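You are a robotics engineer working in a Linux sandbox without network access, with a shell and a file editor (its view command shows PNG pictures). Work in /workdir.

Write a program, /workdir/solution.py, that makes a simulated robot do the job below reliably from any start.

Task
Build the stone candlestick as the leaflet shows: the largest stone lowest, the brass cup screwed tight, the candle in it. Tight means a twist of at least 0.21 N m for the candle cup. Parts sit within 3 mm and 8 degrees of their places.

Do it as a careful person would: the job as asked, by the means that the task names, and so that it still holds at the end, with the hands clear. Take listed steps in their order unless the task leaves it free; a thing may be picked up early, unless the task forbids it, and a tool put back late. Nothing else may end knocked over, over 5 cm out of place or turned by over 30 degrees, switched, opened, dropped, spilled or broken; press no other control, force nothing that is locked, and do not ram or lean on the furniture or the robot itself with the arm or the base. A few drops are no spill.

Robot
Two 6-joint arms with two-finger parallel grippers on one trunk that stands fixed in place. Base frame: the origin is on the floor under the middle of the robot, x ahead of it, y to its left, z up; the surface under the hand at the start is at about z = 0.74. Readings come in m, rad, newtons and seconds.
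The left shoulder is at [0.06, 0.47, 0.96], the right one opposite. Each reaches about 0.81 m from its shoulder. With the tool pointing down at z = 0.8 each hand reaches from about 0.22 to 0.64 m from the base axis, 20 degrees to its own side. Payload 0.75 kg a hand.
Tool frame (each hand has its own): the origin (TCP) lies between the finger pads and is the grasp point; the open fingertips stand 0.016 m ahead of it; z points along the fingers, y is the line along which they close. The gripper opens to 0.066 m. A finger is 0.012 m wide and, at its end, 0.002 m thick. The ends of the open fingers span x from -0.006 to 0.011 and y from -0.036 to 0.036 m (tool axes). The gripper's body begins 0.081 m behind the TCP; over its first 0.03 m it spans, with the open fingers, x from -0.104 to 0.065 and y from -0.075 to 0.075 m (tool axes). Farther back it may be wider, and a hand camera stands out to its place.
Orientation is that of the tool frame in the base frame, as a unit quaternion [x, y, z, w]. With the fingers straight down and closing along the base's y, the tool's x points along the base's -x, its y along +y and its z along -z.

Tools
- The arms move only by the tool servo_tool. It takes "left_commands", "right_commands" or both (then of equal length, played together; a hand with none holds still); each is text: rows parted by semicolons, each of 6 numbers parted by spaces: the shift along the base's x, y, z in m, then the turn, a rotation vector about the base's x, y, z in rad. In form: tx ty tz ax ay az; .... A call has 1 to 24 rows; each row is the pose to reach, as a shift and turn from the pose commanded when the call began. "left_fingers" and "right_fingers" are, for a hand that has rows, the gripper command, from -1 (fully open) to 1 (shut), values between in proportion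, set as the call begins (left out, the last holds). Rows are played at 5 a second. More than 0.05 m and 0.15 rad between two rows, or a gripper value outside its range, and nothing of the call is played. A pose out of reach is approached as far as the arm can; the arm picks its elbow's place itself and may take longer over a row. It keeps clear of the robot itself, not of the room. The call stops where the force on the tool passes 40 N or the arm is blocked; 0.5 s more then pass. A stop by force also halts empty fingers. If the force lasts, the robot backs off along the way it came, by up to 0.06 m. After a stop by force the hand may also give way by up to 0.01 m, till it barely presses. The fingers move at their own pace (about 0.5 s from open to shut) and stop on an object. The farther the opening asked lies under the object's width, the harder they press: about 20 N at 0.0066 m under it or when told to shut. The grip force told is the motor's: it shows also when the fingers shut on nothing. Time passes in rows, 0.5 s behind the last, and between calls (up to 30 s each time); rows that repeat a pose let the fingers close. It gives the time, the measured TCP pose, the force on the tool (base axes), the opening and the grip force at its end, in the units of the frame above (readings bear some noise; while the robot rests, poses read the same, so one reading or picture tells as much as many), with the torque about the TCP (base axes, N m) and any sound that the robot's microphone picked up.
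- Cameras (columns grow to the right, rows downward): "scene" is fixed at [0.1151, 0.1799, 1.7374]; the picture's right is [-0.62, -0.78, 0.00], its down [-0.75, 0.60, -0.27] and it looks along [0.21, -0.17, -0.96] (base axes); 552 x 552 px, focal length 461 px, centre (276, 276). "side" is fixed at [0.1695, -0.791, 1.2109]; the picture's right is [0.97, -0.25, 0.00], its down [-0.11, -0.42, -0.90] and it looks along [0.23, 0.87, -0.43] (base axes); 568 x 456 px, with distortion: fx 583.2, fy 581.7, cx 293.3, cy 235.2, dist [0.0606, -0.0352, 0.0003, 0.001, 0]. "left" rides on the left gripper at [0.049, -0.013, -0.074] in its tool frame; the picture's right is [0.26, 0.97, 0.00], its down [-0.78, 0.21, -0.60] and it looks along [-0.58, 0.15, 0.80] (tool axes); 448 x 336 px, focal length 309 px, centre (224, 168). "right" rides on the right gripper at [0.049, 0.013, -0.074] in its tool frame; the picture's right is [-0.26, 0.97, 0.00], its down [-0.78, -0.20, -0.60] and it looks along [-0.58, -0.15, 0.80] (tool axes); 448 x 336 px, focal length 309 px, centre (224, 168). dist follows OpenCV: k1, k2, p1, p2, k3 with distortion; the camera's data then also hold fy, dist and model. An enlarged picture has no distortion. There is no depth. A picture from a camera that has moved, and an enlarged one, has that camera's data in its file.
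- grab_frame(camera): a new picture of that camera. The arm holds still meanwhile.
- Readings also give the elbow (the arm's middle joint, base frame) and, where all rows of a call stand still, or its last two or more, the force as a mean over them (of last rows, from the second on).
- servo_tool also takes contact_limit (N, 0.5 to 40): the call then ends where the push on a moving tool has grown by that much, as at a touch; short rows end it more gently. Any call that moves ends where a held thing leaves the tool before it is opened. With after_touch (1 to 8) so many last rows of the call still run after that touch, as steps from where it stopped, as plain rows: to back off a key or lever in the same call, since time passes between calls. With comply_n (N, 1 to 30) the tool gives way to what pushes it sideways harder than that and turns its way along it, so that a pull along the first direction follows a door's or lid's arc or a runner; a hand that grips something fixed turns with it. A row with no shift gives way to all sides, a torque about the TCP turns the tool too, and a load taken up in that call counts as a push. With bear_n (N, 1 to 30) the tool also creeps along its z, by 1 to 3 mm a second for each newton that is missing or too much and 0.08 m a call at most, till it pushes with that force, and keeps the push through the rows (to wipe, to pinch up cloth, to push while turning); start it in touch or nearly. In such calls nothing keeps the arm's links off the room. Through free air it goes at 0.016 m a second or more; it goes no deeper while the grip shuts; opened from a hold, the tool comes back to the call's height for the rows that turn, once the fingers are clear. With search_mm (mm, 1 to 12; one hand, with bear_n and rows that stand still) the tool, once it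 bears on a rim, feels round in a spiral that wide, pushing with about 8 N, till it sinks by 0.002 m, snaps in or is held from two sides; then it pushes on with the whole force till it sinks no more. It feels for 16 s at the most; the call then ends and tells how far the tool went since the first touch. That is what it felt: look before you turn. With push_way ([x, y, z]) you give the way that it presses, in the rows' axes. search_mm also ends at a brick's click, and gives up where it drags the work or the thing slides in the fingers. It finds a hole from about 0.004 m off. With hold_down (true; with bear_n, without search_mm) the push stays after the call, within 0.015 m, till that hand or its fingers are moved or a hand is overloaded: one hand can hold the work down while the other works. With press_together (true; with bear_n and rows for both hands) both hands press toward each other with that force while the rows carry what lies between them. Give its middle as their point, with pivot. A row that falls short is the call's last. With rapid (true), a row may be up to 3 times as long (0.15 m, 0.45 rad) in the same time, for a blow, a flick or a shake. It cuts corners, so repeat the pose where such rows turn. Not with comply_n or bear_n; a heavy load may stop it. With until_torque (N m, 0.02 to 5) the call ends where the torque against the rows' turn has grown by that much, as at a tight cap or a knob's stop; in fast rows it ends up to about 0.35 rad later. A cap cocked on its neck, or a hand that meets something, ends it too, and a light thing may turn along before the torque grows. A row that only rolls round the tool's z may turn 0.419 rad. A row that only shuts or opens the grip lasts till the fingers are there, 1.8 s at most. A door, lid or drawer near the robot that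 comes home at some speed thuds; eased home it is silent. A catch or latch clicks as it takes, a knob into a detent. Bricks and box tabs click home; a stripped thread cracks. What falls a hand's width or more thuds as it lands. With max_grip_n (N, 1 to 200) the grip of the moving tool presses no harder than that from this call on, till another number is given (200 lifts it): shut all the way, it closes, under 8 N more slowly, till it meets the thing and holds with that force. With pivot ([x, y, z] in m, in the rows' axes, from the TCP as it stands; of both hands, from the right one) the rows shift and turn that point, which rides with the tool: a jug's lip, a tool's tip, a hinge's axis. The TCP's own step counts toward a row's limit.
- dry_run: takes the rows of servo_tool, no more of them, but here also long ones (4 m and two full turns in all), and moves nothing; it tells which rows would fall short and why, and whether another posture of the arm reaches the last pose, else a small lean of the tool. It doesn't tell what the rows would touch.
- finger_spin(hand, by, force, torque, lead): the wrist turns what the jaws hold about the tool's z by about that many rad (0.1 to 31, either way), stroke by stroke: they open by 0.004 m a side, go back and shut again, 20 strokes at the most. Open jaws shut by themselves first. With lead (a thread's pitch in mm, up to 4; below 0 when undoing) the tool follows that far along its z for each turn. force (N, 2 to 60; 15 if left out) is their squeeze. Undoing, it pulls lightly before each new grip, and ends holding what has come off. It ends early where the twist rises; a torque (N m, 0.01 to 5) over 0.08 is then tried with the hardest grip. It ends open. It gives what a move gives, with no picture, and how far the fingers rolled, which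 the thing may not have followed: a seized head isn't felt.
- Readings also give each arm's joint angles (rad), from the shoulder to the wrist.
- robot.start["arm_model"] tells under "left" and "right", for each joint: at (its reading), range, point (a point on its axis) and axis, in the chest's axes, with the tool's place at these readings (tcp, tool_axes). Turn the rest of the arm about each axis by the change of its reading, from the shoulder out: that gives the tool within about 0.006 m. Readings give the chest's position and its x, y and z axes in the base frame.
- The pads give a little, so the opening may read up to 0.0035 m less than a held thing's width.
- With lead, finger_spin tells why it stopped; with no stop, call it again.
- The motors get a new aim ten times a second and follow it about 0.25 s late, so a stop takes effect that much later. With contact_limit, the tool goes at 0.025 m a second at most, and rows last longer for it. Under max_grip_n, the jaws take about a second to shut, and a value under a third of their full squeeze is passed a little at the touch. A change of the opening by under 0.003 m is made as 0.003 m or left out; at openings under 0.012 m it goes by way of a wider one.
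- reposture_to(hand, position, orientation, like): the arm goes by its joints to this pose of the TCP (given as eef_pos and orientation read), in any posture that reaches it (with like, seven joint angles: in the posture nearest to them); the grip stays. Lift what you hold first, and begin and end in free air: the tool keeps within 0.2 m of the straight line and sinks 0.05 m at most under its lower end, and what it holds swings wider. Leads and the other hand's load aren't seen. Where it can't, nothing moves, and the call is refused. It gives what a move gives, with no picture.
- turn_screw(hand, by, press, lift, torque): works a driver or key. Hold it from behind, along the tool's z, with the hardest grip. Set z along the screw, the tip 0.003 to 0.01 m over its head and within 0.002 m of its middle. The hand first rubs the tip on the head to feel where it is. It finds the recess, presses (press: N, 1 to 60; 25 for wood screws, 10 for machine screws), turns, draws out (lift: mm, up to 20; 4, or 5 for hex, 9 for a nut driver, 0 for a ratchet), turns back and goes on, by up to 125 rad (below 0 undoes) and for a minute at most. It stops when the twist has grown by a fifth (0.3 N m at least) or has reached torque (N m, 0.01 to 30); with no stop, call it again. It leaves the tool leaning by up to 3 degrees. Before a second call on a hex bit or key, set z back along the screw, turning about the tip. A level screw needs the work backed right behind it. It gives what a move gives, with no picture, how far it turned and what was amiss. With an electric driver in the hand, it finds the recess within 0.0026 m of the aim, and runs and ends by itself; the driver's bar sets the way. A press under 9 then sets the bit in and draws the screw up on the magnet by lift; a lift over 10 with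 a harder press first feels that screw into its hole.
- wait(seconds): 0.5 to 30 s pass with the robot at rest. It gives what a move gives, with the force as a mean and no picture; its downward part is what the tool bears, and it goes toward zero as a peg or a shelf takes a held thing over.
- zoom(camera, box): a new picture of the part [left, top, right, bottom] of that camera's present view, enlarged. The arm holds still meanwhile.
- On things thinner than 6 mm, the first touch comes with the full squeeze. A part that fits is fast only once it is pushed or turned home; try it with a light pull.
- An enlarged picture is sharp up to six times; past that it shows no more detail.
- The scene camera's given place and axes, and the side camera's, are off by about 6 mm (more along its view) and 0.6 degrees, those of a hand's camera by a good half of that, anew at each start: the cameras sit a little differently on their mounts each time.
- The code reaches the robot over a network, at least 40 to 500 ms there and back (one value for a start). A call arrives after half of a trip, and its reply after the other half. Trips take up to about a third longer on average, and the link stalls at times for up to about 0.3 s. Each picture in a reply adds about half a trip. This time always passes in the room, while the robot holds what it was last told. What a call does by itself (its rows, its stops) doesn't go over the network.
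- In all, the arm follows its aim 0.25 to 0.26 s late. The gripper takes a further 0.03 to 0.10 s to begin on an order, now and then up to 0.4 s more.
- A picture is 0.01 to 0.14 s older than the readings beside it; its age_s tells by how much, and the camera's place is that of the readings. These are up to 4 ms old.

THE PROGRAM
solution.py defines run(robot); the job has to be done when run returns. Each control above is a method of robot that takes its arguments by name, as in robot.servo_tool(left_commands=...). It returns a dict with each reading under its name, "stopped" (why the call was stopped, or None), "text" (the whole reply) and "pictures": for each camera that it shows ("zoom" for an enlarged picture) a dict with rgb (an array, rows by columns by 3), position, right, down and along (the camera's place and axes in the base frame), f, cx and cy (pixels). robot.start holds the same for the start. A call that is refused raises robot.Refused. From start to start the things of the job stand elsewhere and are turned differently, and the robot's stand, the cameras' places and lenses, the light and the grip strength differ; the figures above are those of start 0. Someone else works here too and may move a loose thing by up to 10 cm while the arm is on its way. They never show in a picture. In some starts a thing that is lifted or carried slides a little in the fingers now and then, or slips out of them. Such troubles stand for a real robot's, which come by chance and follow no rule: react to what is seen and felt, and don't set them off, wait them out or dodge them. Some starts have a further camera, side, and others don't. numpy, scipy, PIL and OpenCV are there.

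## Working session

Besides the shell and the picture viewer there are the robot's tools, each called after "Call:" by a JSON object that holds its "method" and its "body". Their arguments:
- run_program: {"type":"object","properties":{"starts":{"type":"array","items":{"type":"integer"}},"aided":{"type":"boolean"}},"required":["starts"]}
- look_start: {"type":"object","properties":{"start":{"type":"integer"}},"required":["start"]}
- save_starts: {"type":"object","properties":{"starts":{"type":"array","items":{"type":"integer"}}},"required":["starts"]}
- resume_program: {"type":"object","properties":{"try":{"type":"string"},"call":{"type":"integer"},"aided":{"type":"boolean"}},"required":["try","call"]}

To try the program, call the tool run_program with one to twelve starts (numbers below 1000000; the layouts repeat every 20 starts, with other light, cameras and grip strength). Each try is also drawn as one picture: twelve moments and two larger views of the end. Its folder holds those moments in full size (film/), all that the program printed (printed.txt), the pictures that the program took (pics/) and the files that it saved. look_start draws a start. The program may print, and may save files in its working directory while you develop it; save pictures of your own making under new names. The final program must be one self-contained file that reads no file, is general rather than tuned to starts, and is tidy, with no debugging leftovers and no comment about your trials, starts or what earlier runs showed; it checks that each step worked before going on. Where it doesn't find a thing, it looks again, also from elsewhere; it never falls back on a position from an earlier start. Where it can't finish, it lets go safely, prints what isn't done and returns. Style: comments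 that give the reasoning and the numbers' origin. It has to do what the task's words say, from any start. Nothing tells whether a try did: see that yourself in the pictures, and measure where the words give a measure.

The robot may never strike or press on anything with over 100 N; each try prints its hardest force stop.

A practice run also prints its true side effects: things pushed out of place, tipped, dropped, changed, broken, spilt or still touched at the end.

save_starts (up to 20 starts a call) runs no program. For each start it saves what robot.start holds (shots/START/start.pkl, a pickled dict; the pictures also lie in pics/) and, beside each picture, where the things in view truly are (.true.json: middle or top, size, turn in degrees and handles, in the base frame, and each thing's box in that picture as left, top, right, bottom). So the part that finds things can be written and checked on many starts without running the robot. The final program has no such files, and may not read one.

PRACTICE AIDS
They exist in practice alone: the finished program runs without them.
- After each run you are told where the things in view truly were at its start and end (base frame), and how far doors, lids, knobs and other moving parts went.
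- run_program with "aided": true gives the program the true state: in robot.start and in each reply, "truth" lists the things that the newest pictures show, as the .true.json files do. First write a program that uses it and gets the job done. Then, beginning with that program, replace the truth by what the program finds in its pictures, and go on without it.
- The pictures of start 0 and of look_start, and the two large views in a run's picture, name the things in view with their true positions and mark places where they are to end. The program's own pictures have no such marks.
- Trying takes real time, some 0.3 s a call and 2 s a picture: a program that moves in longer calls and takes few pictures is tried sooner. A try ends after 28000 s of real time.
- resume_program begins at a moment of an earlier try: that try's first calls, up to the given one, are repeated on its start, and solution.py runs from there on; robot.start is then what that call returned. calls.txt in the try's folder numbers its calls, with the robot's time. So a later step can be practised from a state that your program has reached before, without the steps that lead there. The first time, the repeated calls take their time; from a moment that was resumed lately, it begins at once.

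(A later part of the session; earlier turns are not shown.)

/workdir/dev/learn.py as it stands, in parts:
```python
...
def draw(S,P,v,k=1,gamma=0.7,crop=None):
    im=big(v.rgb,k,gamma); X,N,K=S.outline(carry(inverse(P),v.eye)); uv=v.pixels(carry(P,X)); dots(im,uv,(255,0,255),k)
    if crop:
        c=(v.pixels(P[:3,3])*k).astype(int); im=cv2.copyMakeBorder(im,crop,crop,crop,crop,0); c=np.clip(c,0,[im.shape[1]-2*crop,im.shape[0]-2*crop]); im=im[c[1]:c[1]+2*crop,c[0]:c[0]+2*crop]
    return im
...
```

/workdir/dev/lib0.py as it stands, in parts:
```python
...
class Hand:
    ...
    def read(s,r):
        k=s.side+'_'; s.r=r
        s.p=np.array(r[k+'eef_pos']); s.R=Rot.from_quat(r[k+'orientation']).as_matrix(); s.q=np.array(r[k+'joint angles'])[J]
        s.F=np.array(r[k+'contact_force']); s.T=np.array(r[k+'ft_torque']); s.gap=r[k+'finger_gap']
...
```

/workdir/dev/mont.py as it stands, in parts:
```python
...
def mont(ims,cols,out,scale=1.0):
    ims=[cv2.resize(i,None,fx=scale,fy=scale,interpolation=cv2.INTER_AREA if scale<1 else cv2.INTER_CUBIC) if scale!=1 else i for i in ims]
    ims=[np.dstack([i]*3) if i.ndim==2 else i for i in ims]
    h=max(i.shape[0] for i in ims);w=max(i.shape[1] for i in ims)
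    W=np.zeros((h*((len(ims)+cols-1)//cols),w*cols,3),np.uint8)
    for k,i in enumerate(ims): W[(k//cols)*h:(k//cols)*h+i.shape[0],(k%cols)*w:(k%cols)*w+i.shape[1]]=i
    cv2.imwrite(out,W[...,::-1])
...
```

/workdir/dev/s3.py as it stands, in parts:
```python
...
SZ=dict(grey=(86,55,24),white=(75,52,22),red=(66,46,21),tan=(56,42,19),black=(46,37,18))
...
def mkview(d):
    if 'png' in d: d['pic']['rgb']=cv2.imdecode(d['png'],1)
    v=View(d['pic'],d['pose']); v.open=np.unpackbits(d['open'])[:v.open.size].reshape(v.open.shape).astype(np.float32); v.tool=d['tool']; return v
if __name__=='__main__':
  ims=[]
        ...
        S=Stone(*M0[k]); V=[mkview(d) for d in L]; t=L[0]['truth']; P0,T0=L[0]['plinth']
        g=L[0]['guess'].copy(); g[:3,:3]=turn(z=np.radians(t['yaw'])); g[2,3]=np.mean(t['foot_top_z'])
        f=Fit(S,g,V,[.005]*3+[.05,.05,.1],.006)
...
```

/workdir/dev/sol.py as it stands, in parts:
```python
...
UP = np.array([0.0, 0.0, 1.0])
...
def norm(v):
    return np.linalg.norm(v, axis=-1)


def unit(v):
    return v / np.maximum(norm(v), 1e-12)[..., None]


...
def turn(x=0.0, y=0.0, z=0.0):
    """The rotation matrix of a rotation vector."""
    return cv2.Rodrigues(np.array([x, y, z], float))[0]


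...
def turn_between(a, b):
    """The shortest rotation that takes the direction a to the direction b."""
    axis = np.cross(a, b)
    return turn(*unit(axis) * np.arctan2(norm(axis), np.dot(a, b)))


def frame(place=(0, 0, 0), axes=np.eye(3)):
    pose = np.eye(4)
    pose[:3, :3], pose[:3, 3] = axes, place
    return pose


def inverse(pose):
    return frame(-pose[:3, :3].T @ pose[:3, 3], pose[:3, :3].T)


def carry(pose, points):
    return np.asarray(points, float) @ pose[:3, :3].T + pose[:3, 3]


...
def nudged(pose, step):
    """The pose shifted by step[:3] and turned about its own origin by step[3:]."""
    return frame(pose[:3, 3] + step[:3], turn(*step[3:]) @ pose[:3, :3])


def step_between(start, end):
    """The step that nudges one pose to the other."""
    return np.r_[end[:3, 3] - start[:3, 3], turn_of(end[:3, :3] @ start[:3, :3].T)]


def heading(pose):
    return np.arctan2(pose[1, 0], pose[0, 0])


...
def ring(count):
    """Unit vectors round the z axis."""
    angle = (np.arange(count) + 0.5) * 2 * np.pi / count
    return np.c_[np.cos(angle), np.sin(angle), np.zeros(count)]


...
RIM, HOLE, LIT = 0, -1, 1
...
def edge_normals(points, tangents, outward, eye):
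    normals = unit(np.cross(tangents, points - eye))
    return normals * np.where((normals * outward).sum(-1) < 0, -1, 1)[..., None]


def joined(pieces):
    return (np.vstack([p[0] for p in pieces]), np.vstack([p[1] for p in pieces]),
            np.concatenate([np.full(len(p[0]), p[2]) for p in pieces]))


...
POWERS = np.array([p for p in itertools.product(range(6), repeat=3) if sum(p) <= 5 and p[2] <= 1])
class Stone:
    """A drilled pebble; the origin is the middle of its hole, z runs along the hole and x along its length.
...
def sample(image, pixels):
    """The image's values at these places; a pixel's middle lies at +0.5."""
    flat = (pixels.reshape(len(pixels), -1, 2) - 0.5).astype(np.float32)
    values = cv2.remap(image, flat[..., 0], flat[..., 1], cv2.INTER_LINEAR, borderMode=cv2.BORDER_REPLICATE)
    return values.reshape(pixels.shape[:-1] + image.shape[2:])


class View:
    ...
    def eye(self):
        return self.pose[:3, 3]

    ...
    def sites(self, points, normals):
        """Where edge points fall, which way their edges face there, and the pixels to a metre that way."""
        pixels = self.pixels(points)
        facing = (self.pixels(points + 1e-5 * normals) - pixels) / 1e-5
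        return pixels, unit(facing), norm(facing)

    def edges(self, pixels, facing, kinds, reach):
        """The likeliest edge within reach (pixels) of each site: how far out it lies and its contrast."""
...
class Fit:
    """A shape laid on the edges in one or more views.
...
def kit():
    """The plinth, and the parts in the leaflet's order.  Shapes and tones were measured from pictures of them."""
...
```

View /tmp/a.png

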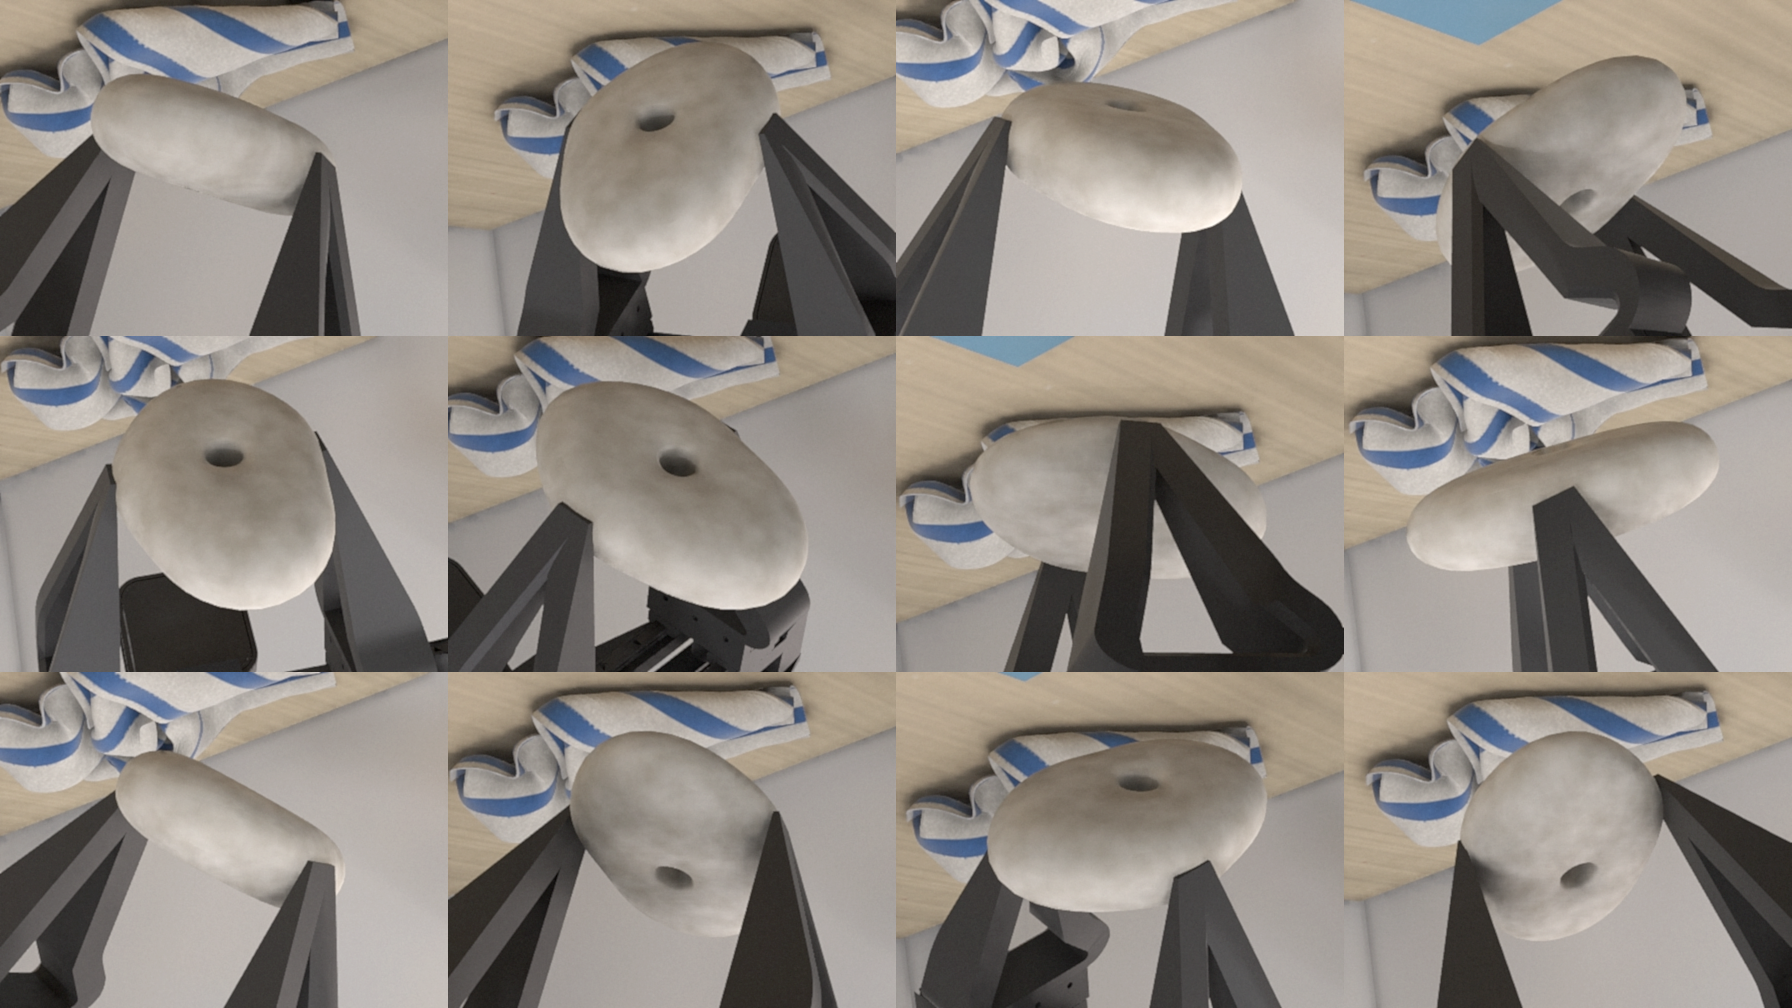

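```bash
cd /workdir && cat > dev/s5.py <<'EOF'
"""stone model 2: plan outline x superellipse profile, bundle-fitted with numeric derivatives"""
from learn import *
from s3 import mkview,SZ
import sol,glob
OLD={p.name.split()[0]:p.shape for p in kit()[1][:5]} if 0 else None
KF=6
class Stone2:
    # p: fourier(2*KF+1), qtop, qbot, htop, hbot, extra..., mouth top(r,z) bottom(r,z)
    def __init__(s,half,NE=0):
        s.half=np.array(half); s.NE=NE; s.p=np.r_[np.zeros(2*KF+1),1.6,1.6,0,0,np.zeros(NE)]; s.m=np.array([.0046,half[2]-.002,0,0,.0046,half[2]-.002,0,0])
    def reach(s,d,p=None):
        p=s.p if p is None else p
        u=d*s.half; r=norm(u[...,:2]); a=np.arctan2(u[...,1],u[...,0])[...,None]*np.arange(1,KF+1)
        P=r*(1+p[0]+np.cos(a)@p[1:KF+1]+np.sin(a)@p[KF+1:2*KF+1]); j=2*KF+1; up=u[...,2]>0
        q=np.where(up,p[j],p[j+1]); h=np.abs(u[...,2])*(1+np.where(up,p[j+2],p[j+3]))
        R=(P**q+h**q)**(1/q)
        if s.NE: R=R+norm(u)*((unit(u)[...,None,:]**POWERS[:s.NE] if 0 else unit(u)[...,None,:]**EX[:s.NE]).prod(-1)@p[j+4:])
        return R
    touch=Stone.touch; skin=Stone.skin
    def outline(s,eye):
        toward=unit(eye/s.half); around=ring(72)@turn_between(UP,toward).T; leaning=np.zeros((72,1))
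        for _ in range(4):
            n=(around+leaning*toward)/s.half; leaning=leaning+((s.reach(n)-n@eye)/norm(eye/s.half))[:,None]
        n=unit((around+leaning*toward)/s.half); m=s.m[:4] if eye[2]>0 else s.m[4:]
        P=[(s.touch(n),n,RIM)]
        if abs(unit(eye)[2])>.35:
            out=ring(24); rim=out*m[0]; rim[:,2]=(m[1]+rim[:,:2]@m[2:])*np.sign(eye[2]); t=np.roll(rim,1,0)-np.roll(rim,-1,0)
            P.append((rim,edge_normals(rim,t,-out,eye),HOLE))
        return joined(P)
EX=np.array(sorted(POWERS.tolist(),key=sum))
def bundle(S,groups,reaches,ereg=.02,holew=.3):
    n=len(S.p); nv=sum(len(g['views']) for g in groups); ns=n+8
    for g in groups: g.setdefault('off',[np.zeros(6) for v in g['views']])
    for reach in reaches:
        N=ns+6*len(groups)+6*nv; H=np.zeros((N,N)); b=np.zeros(N); q=ns+6*len(groups)
        for i,g in enumerate(groups):
            gi=ns+6*i+np.arange(6); pr=1/np.square(g['doubt']); H[gi,gi]+=pr; b[gi]+=pr*step_between(g['pose'],g['prior']); g['res']=[]; g['all']=[]
            for j,v in enumerate(g['views']):
                P=nudged(g['pose'],g['off'][j]); eye=carry(inverse(P),v.eye); X,Nl,K=S.outline(eye); R=P[:3,:3]
                A=X@R.T; Nw=Nl@R.T; px,fa,sc=v.sites(A+P[:3,3],Nw); rp=min(max(2,round(reach/1000*np.median(sc))),50); o,c=v.edges(px,fa,K,rp); ok=sample(v.open,px)>.99
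                Js=np.zeros((len(X),ns)); m=K==RIM; r0=S.reach(Nl[m]); Js[m,:n]=np.array([(S.reach(Nl[m],S.p+1e-5*e)-r0)/1e-5 for e in np.eye(n)]).T; h=~m; out=unit(X[h]*[1,1,0]); k=n+(0 if eye[2]>0 else 4); sg=np.sign(eye[2])
                Js[h,k]=(Nl[h]*out).sum(1); Js[h,k+1]=Nl[h,2]*sg; Js[h,k+2:k+4]=Nl[h,2:3]*X[h,:2]*sg
                Jp=np.c_[Nw,np.cross(A,Nw)]; J=np.c_[Js,Jp,Jp]; w=np.clip((c-.01)/.03,0,1)*ok/np.maximum(.5/sc,.0001)**2/(1+(o/(rp/3))**2)*g.get('w',1)*np.where(h,holew,1)
                vi=q+np.arange(6); q+=6; idx=np.r_[np.arange(ns),gi,vi]; H[np.ix_(idx,idx)]+=J.T@(J*w[:,None]); b[idx]+=J.T@(w*o/sc)
                pr=1/np.square(g['slack']); H[vi,vi]+=pr; b[vi]-=pr*g['off'][j]; good=ok&m&(c>.02); g['res'].append(np.percentile(np.r_[0,abs((o/sc)[good])],[50,90])*1000); g['all'].append((Nl[good],(o/sc)[good]))
        pr=1/np.r_[np.full(2*KF+1,.1),.5,.5,.1,.1,np.full(S.NE,ereg)]**2; j=np.arange(n); H[j,j]+=pr; b[:n]-=pr*(S.p-np.r_[np.zeros(2*KF+1),1.6,1.6,np.zeros(2+S.NE)])
        T=np.array([(S.reach(np.array([UP,-UP]),S.p+1e-5*e)-S.reach(np.array([UP,-UP])))/1e-5 for e in np.eye(n)]); e=S.reach(np.array([UP,-UP]))
        t=T[:,0]-T[:,1]; w=1/.00001**2; H[:n,:n]+=w*np.outer(t,t); b[:n]-=w*t*(e[0]-e[1])
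        j=n+np.arange(8); H[j,j]+=1/np.tile([.001,.002,.02,.02],2)**2; j=n+np.array([2,3,6,7]); b[j]-=S.m[[2,3,6,7]]/.02**2
        x=np.linalg.solve(H,b); S.p=S.p+x[:n]; S.m=S.m+x[n:ns]; q=ns+6*len(groups)
        for i,g in enumerate(groups):
            g['pose']=nudged(g['pose'],x[ns+6*i:ns+6+6*i])
            for j in range(len(g['views'])): g['off'][j]=g['off'][j]+x[q:q+6]; q+=6
    print('  p',S.p[:2*KF+5].round(3),'\n  mouth',S.m*np.tile([1000,1000,57,57],2),'ext',1000*S.reach(np.vstack([np.eye(3),-np.eye(3)])))
RUNS=dict(grey=(4,5),white=(3,10),red=(1,16),tan=(7,19),black=(12,6))
def groups_of(k):
    G=[]
    for s in RUNS[k]:
        D=[d for d in pickle.load(open(f'runs/018_start{s}/dev.pkl','rb')) if d.get('part')==k+' stone']
        L=[d for d in D if d['tag']=='table']; t=L[0]['truth']; P=L[0]['fit'].copy()
        if t and not t.get('tilt'): Q=frame(P[:3,3],turn(z=heading(P))); dz=[.003,.003,.003,.004,.004,.1]
        else: Q=P; dz=[.003]*3+[.05]*3
        G.append(dict(name=f'{s} table',views=[mkview(d) for d in L],pose=P,prior=Q,doubt=dz,slack=[.0003]*3+[.002]*3,truth=t))
        L=[d for d in D if d['tag'] in ('scan','own')]
        if len(L)>8 and s!=19:
            V=[]
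            for d in L:
                v=mkview(d); v.pose=inverse(d['holder'])@v.pose; v.tag=d['tag']; V.append(v)
            P=inverse(L[0]['holder'])@L[0]['fit']
            G.append(dict(name=f'{s} scan',views=V,pose=P,prior=P,doubt=[.004]*3+[.1]*3,slack=[.001]*3+[.015]*3))
    return G
if __name__=='__main__':
    M={}
    for k in sys.argv[1:]:
        G=groups_of(k); S=Stone2(np.array(SZ[k])/2000); print(k)
        bundle(S,G,(5,5,4,4,3,3,2.5,2,2,1.5,1.5,1,1,.7,.5,.5))
        for g in G: print(' ',g['name'],step_between(g['prior'],g['pose'])*[1000,1000,1000,57,57,57],np.mean(g['res'],0),np.std(g['off'],0)*[1000,1000,1000,57,57,57],g.get('truth') and g['truth'].get('tilt'))
        pickle.dump((S.half,S.p,S.m,[(g['pose'],g['off']) for g in G]),open(f'dev/st2_{k}.pkl','wb'))
        g=G[1]; mont([draw(S,nudged(g['pose'],o),v,1) for v,o in zip(g['views'],g['off'])][:16],4,'/tmp/a.png')
EOF
time python3 dev/s5.py white
```

```text
white
  p [ 0.01 -0.03  0.01  0.02  0.01 -0.01 -0.   -0.01  0.   -0.02 -0.    0.01  0.    1.57  1.56  0.1   0.1 ] 
  mouth [ 4.85 10.49 -0.01  0.39  4.42 10.1  -0.09  0.31] ext [37.5  26.73 12.09 38.92 26.08 12.09]
  3 table [ 0.43  0.01 -2.79 -0.    0.01 -0.93] [0.08 0.27] [0.54 0.49 0.23 0.06 0.06 0.04] None
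  3 scan [ 1.15 -0.25  3.6   0.23 -0.2  -0.71] [0.08 0.25] [1.28 0.69 1.04 0.74 2.69 0.41] None
  10 table [ 0.    0.94 -2.25  0.27  0.66  1.87] [0.07 0.22] [0.42 0.33 0.14 0.1  0.09 0.06] None
  10 scan [-0.17 -0.41  1.06  0.3   1.69  0.78] [0.06 0.2 ] [0.96 1.01 0.76 0.36 0.63 0.41] None
real	0m2.779s
user	0m2.780s
sys	0m0.156s
```

View /tmp/a.png

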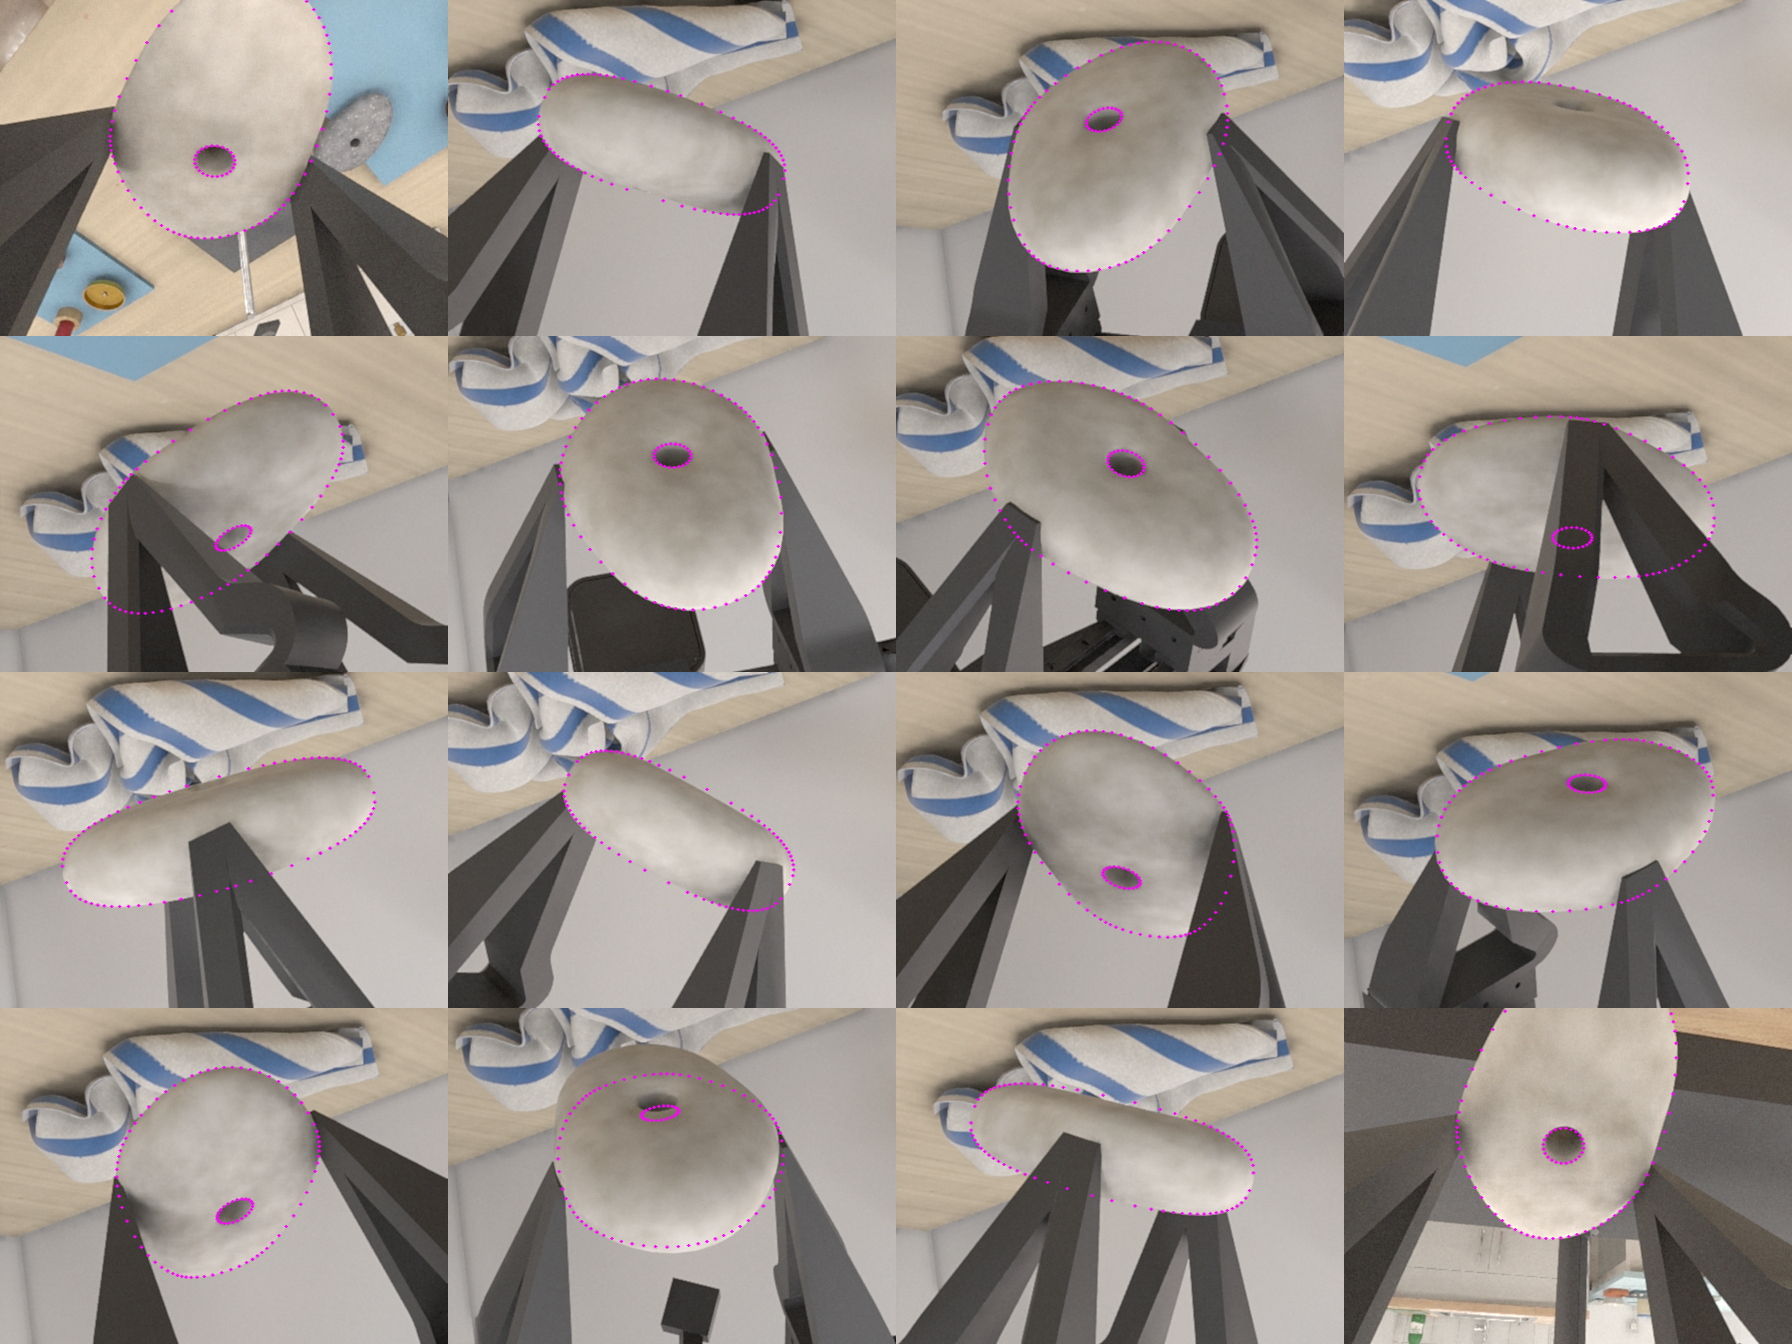

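```bash
cd /workdir && python3 - <<'EOF'
s=open('dev/s5.py').read()
s=s.replace("s.p=np.r_[np.zeros(2*KF+1),1.6,1.6,0,0,np.zeros(NE)]","s.p=np.r_[np.zeros(2*KF+1),P0,np.zeros(NE)]")
s=s.replace("""        q=np.where(up,p[j],p[j+1]); h=np.abs(u[...,2])*(1+np.where(up,p[j+2],p[j+3]))
        R=(P**q+h**q)**(1/q)
""","""        h=np.abs(u[...,2]); t=np.arctan2(h,P)*2/np.pi
        R=np.hypot(P,h)*(1+np.polyval(np.r_[p[j:j+4],0,0],t))
""")
s=s.replace("KF=6\n","KF=6\nP0=np.array([0,0,-.6,.6])\n")
s=s.replace("pr=1/np.r_[np.full(2*KF+1,.1),.5,.5,.1,.1,","pr=1/np.r_[np.full(2*KF+1,.1),9,9,9,9,").replace("np.r_[np.zeros(2*KF+1),1.6,1.6,np.zeros(2+S.NE)]","np.r_[np.zeros(2*KF+1),P0,np.zeros(S.NE)]")
s=s.replace("slack=[.001]*3+[.015]*3","slack=[.001,.001,.001,.01,.1,.01]")
s=s.replace("""        bundle(S,G,(5,5,4,4,3,3,2.5,2,2,1.5,1.5,1,1,.7,.5,.5))
""","""        bundle(S,G,(5,5,4,4,3,3,2.5,2,2,1.5,1.5,1))
        for g in G:
            if 'scan' in g['name']:
                for j,v in enumerate(g['views']):
                    f=max((Fit(S,nudged(g['pose'],np.r_[0,0,dz,0,a,0]),[v],[.0015,.0015,.0015,.01,.05,.01],.003) for a in (0,-.15,.15,-.3,.3) for dz in (0,.003)),key=lambda f:f.match); g['off'][j]=step_between(g['pose'],f.pose)
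        bundle(S,G,(2,1.5,1,1,1,.7,.7,.5,.5,.5,.5))
        t=np.linspace(0,1,11); print('  profile',(1+np.polyval(np.r_[S.p[13:17],0,0],t)).round(3).tolist())
""")
s=s.replace("print('  p',S.p[:2*KF+5].round(3),","if reach<1: print('  p',S.p[:2*KF+5].round(3).tolist(),")
open('dev/s5.py','w').write(s)
EOF
time python3 dev/s5.py white red tan black grey
```

```text
white
  p [0.02, -0.025, 0.004, 0.02, 0.005, -0.013, -0.003, -0.015, 0.006, -0.017, 0.0, 0.007, 0.0, -1.734, 4.821, -5.544, 2.424] 
  mouth [ 4.86 10.57 -0.05  0.32  4.53 10.19 -0.96  0.29] ext [37.8  26.84 10.64 39.14 26.38 10.64]
  profile [1.0, 1.019, 1.06, 1.103, 1.139, 1.16, 1.165, 1.152, 1.119, 1.061, 0.967]
  3 table [ 0.35 -0.01 -2.83  0.06 -0.21 -1.63] [0.06 0.19] [0.55 0.44 0.19 0.08 0.06 0.05] None
  3 scan [ 1.06 -0.24  3.86  0.53 -0.91  0.09] [0.05 0.18] [1.35 0.67 1.27 0.27 2.79 0.27] None
  10 table [ 0.01  0.9  -2.36  0.24  0.74  1.25] [0.06 0.19] [0.42 0.37 0.2  0.04 0.04 0.04] None
  10 scan [-0.38 -0.5   1.14  0.31  1.57  1.44] [0.05 0.16] [1.03 1.01 0.81 0.22 0.64 0.23] None
red
  p [0.023, 0.024, -0.006, 0.01, -0.001, 0.002, 0.003, 0.011, 0.025, -0.037, 0.0, 0.001, 0.002, -1.531, 4.521, -5.383, 2.376] 
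  mouth [ 4.93 10.05  0.2  -0.1   4.32  9.4   0.41  0.45] ext [34.8  24.71 10.32 32.41 22.43 10.32]
  profile [1.0, 1.019, 1.059, 1.101, 1.136, 1.156, 1.16, 1.146, 1.115, 1.063, 0.983]
  1 table [ 0.56 -0.57 -2.99  0.51  0.35 -3.5 ] [0.04 0.11] [0.28 0.27 0.19 0.09 0.06 0.03] None
  1 scan [0.19 0.14 3.43 0.34 0.93 4.11] [0.03 0.08] [0.99 0.81 1.14 0.37 0.37 0.26] None
  16 table [ 0.37  0.58 -1.38  1.72  2.08 -2.99] [0.05 0.13] [0.   0.2  0.02 0.02 0.02 0.02] None
tan
  p [0.025, 0.019, -0.003, 0.009, 0.001, -0.002, 0.003, 0.032, 0.019, 0.034, -0.002, 0.003, -0.001, -2.725, 6.25, -6.178, 2.502] 
  mouth [ 4.87  9.09 -0.44 -0.57  4.46  7.63  1.43 -0.19] ext [29.43 21.55  8.06 27.99 21.52  8.06]
  profile [1.0, 1.019, 1.06, 1.102, 1.137, 1.159, 1.164, 1.15, 1.105, 1.014, 0.848]
  7 table [-0.08 -0.39 -4.04  0.01  0.86 -4.14] [0.03 0.08] [0.39 0.29 0.19 0.05 0.04 0.02] None
  7 scan [ 3.8   0.24  6.35  0.03 -1.    4.05] [0.04 0.13] [1.62 0.9  0.87 0.32 1.13 0.31] None
  19 table [-1.05 -0.86 -3.01 -0.47  1.12 -1.99] [0.05 0.17] [0.44 0.38 0.57 0.05 0.1  0.02] None
black
  p [0.027, -0.012, -0.004, 0.004, -0.002, -0.006, 0.003, -0.023, 0.009, 0.038, -0.001, 0.003, -0.0, -1.635, 4.65, -5.365, 2.322] 
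  mouth [ 4.84  8.53 -0.96  0.73  4.36  8.04  0.63  0.32] ext [23.23 17.93  8.74 23.89 20.07  8.74]
  profile [1.0, 1.018, 1.057, 1.098, 1.13, 1.149, 1.152, 1.139, 1.108, 1.055, 0.972]
  12 table [ 0.52 -0.33 -3.07  0.76  0.63 -0.87] [0.03 0.1 ] [0.24 0.24 0.34 0.05 0.04 0.02] None
  12 scan [ 0.75  0.08  1.92 -0.16  1.1   3.14] [0.03 0.09] [0.82 0.76 0.76 0.26 0.3  0.15] None
  6 table [-0.37 -0.2  -2.96 -0.18  0.63 -4.18] [0.03 0.09] [0.31 0.14 0.14 0.05 0.06 0.03] None
  6 scan [-1.    0.29  2.17 -0.12  0.75  3.16] [0.02 0.06] [0.79 1.15 0.6  0.2  0.37 0.17] None
grey
  p [0.029, 0.027, -0.011, 0.013, -0.0, -0.003, 0.002, -0.012, 0.066, 0.035, -0.003, -0.004, -0.001, -1.628, 4.618, -5.381, 2.364] 
  mouth [ 4.88 11.63 -0.13 -1.06  4.45 11.22  1.16 -0.47] ext [45.47 27.14 11.66 42.26 29.9  11.66]
  profile [1.0, 1.019, 1.058, 1.101, 1.135, 1.156, 1.161, 1.148, 1.116, 1.06, 0.972]
  4 table [-0.67 -0.32 -3.84  0.37  0.93 -9.38] [0.04 0.14] [0.37 0.44 0.29 0.04 0.03 0.04] None
  4 scan [-0.32 -0.46  3.88  0.05  0.51  8.13] [0.03 0.11] [0.83 0.66 0.5  0.22 0.19 0.27] None
  5 table [-0.13  0.13 -3.18  0.19  0.48 -7.77] [0.05 0.16] [0.32 0.21 0.28 0.07 0.04 0.06] None
  5 scan [-0.41  0.92  3.    0.02  0.06  8.12] [0.04 0.11] [1.52 1.44 1.11 0.33 0.24 0.24] None
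real	0m48.301s
user	0m48.182s
sys	0m0.240s
```

View /tmp/a.png

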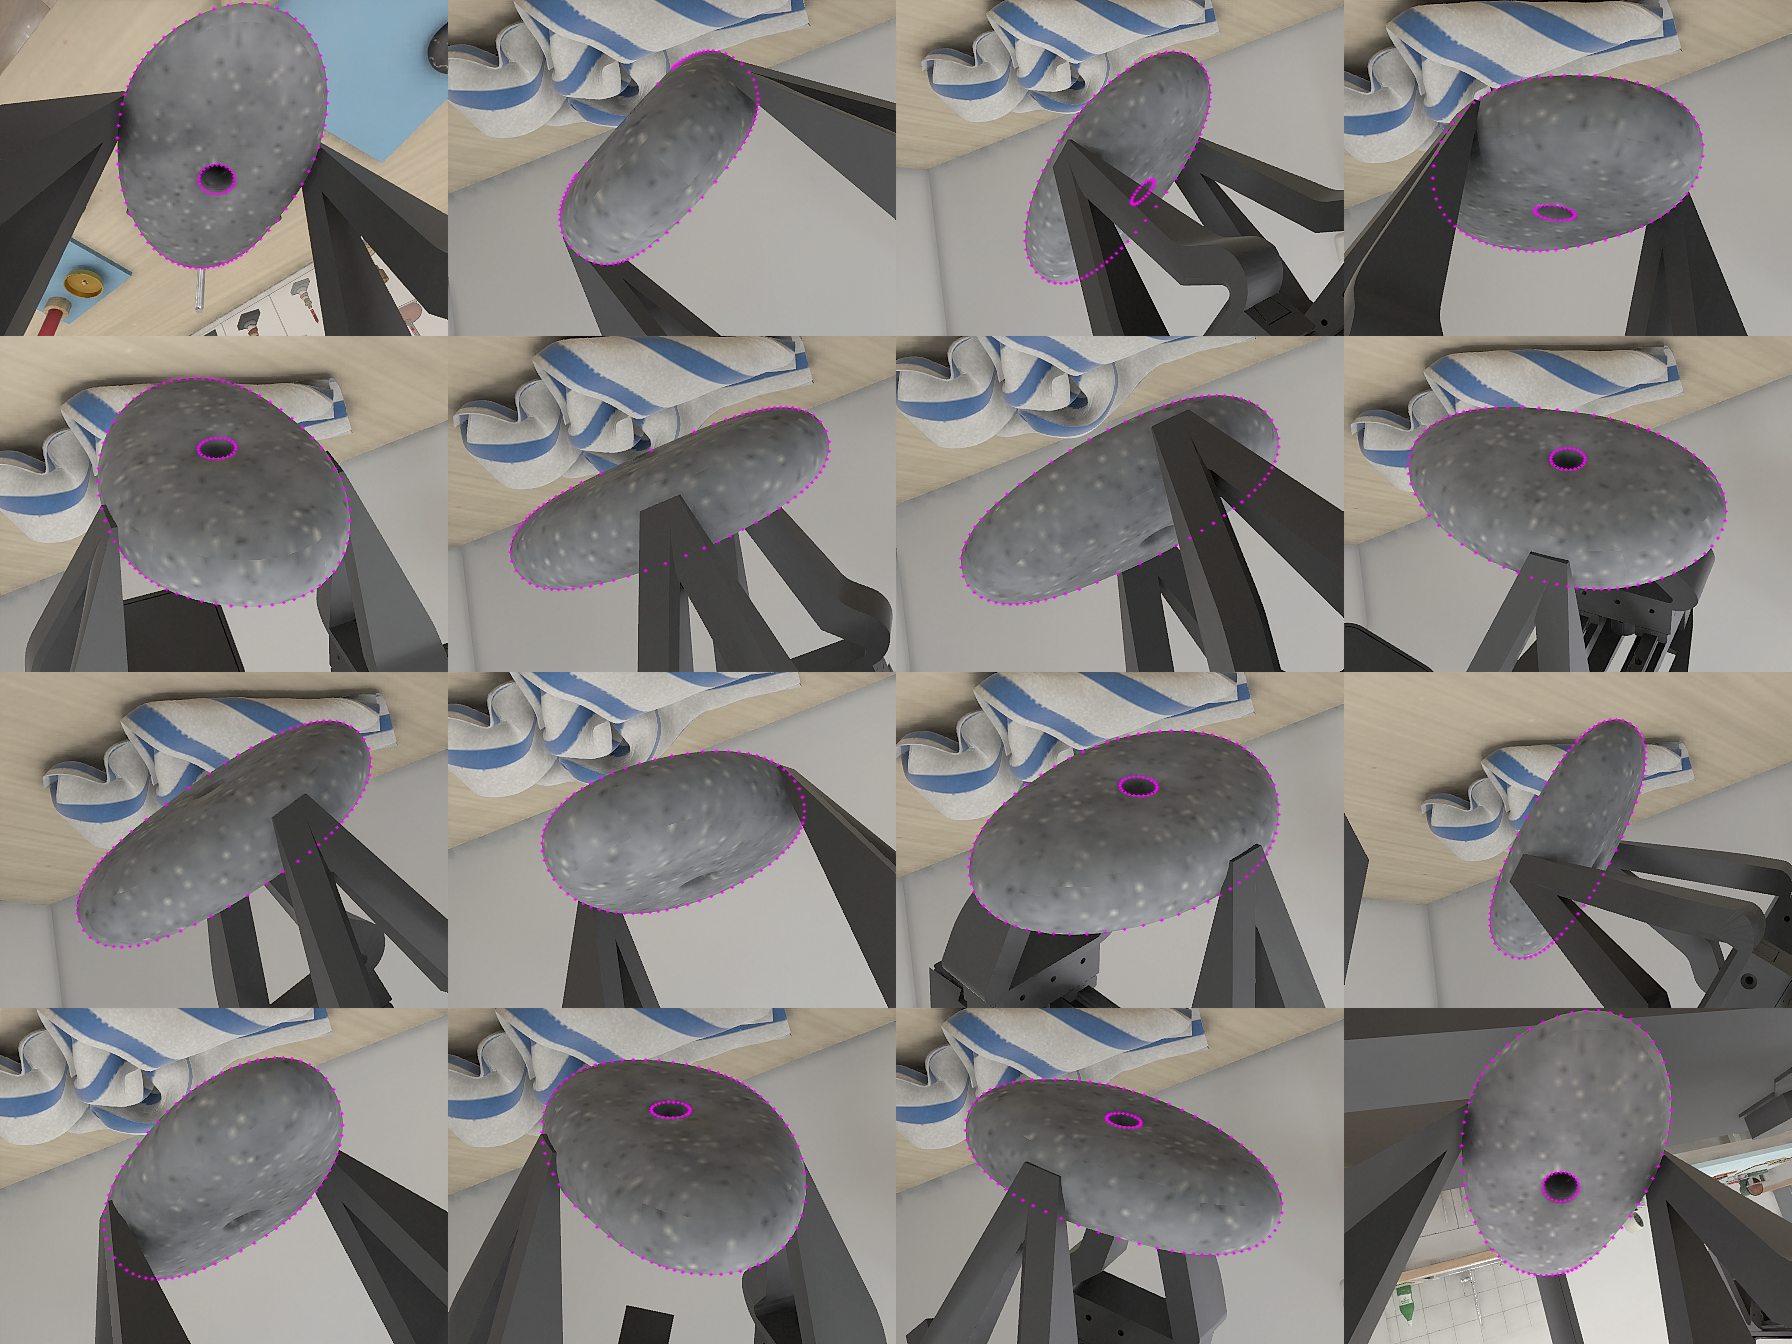

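```bash
cd /workdir
cat > dev/s6.py <<'EOF'
from s5 import *
import s5
PR=np.array([-1.62,4.62,-5.38,2.36]); M={}
src=open('dev/s5.py').read()
code=src[src.index('def bundle'):src.index('RUNS=')].replace('9,9,9,9,','1e-5,1e-5,1e-5,1e-5,')
s5.P0[:]=PR; exec(code,s5.__dict__)
for k in SZ:
    G=groups_of(k); h,p,m,st=pickle.load(open(f'dev/st2_{k}.pkl','rb')); S=Stone2(h); S.p=p.copy(); S.p[13:17]=PR; S.m=m
    for g,(P,o) in zip(G,st): g['pose'],g['off']=P,o; g['prior']=frame(P[:3,3],turn(z=heading(P))) if 'table' in g['name'] else P
    s5.bundle(S,G,(1,1,.7,.7,.5,.5,.5,.5),holew=.3)
    for g in G: print(' ',g['name'],step_between(g['prior'],g['pose'])*[1000,1000,1000,57,57,57],np.mean(g['res'],0),np.std(g['off'],0)*[1000,1000,1000,57,57,57], g['pose'][2,3].round(4), g.get('truth') and g['truth']['foot_top_z'])
    M[k]=(S.half,S.p[:13],S.m,[(g['pose'],g['off']) for g in G])
pickle.dump(M,open('dev/stones2.pkl','wb'))
EOF
python3 dev/s6.py
```

```text
  p [0.034, 0.03, -0.026, 0.003, 0.002, 0.001, 0.002, -0.01, 0.101, 0.037, -0.003, -0.004, 0.001, -1.62, 4.62, -5.38, 2.36] 
  mouth [ 4.88 11.62 -0.07 -0.98  4.44 11.22  1.1  -0.37] ext [44.97 27.74 11.76 42.06 30.53 11.76]
  4 table [ 0.    0.01 -0.01 -0.06 -0.03 -4.57] [0.04 0.14] [0.38 0.44 0.27 0.04 0.03 0.04] 0.7577 None
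  4 scan [ 0.02 -0.02  0.01  0.03  0.04  4.58] [0.03 0.1 ] [0.84 0.67 0.5  0.22 0.2  0.25] 0.0118 None
  5 table [ 0.01 -0.01 -0.   -0.1  -0.08 -4.55] [0.05 0.15] [0.31 0.22 0.29 0.08 0.04 0.06] 0.7492 None
  5 scan [-0.    0.02  0.02 -0.01  0.02  4.6 ] [0.04 0.11] [1.5  1.46 1.1  0.34 0.24 0.24] 0.0105 None
  p [0.02, -0.025, 0.004, 0.02, 0.005, -0.013, -0.003, -0.016, 0.007, -0.017, 0.0, 0.007, 0.0, -1.62, 4.62, -5.38, 2.36] 
  mouth [ 4.86 10.57 -0.04  0.35  4.54 10.2  -0.97  0.49] ext [37.81 26.85 10.78 39.14 26.43 10.78]
  3 table [  0.    -0.05   0.04 -15.71  -1.09  -0.13] [0.06 0.2 ] [0.56 0.46 0.18 0.11 0.08 0.05] 0.7552 None
  3 scan [ 0.03  0.01  0.02  0.04 -0.06  0.09] [0.05 0.18] [1.29 0.71 1.27 0.26 2.81 0.29] 0.011 None
  10 table [-0.01 -0.02  0.04 -0.19 -0.01 -0.13] [0.06 0.19] [0.39 0.39 0.21 0.09 0.06 0.05] 0.7559 None
  10 scan [-0.01 -0.03  0.01  0.04  0.08  0.11] [0.05 0.16] [1.01 1.07 0.83 0.21 0.68 0.23] 0.0106 None
  p [0.023, 0.023, -0.009, 0.015, -0.001, 0.001, 0.002, 0.012, 0.04, -0.036, -0.0, 0.001, 0.003, -1.62, 4.62, -5.38, 2.36] 
  mouth [ 4.94 10.06  0.12  0.12  4.35  9.4   0.35  0.5 ] ext [34.82 24.82 10.29 32.26 22.54 10.29]
  1 table [ 0.01  0.01 -0.01 -0.22  0.02 -2.4 ] [0.04 0.11] [0.28 0.28 0.2  0.1  0.07 0.03] 0.7484 None
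  1 scan [-0.01 -0.01  0.01  0.04  0.04  2.39] [0.03 0.08] [0.98 0.8  1.15 0.37 0.41 0.26] 0.0114 None
  16 table [-0.   -0.01 -0.02 20.81 -1.65 -2.16] [0.04 0.13] [0.01 0.24 0.01 0.02 0.03 0.01] 0.7559 None
  p [0.025, 0.018, -0.005, 0.006, 0.001, -0.002, 0.003, 0.033, 0.028, 0.035, -0.001, 0.002, -0.001, -1.62, 4.62, -5.38, 2.36] 
  mouth [ 4.87  9.09 -0.44 -0.54  4.48  7.79  0.49 -0.77] ext [29.31 21.59  9.31 28.09 21.58  9.31]
  7 table [ 0.01  0.01  0.02 -0.04  0.02 -1.79] [0.03 0.08] [0.38 0.32 0.2  0.07 0.05 0.02] 0.7546 None
  7 scan [-0.15  0.1  -0.01 -0.09 -0.02  1.68] [0.03 0.11] [1.47 0.76 0.81 0.29 1.06 0.18] 0.0144 None
  19 table [-0.01  0.02  0.02  0.03 -0.24 -1.81] [0.04 0.16] [0.45 0.39 0.57 0.06 0.09 0.02] 0.7471 None
  p [0.027, -0.011, -0.005, 0.0, -0.001, -0.007, 0.003, -0.023, 0.016, 0.038, -0.001, 0.001, 0.0, -1.62, 4.62, -5.38, 2.36] 
  mouth [ 4.84  8.54 -0.83  0.76  4.37  8.04  0.86  0.34] ext [23.15 17.89  8.82 23.96 20.12  8.82]
  12 table [-0.01 -0.01 -0.07 -0.12 -0.48 -2.  ] [0.03 0.11] [0.24 0.25 0.35 0.1  0.09 0.03] 0.7544 None
  12 scan [ 0.    0.03  0.01 -0.    0.11  2.08] [0.03 0.09] [0.86 0.83 0.77 0.33 0.44 0.15] 0.0104 None
  6 table [ 0.   -0.   -0.06 -0.12  0.06 -2.06] [0.03 0.09] [0.31 0.2  0.12 0.06 0.09 0.03] 0.7545 None
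  6 scan [-0.03  0.01  0.01  0.01  0.07  2.14] [0.02 0.06] [0.83 1.14 0.59 0.28 0.32 0.18] 0.0111 None
```

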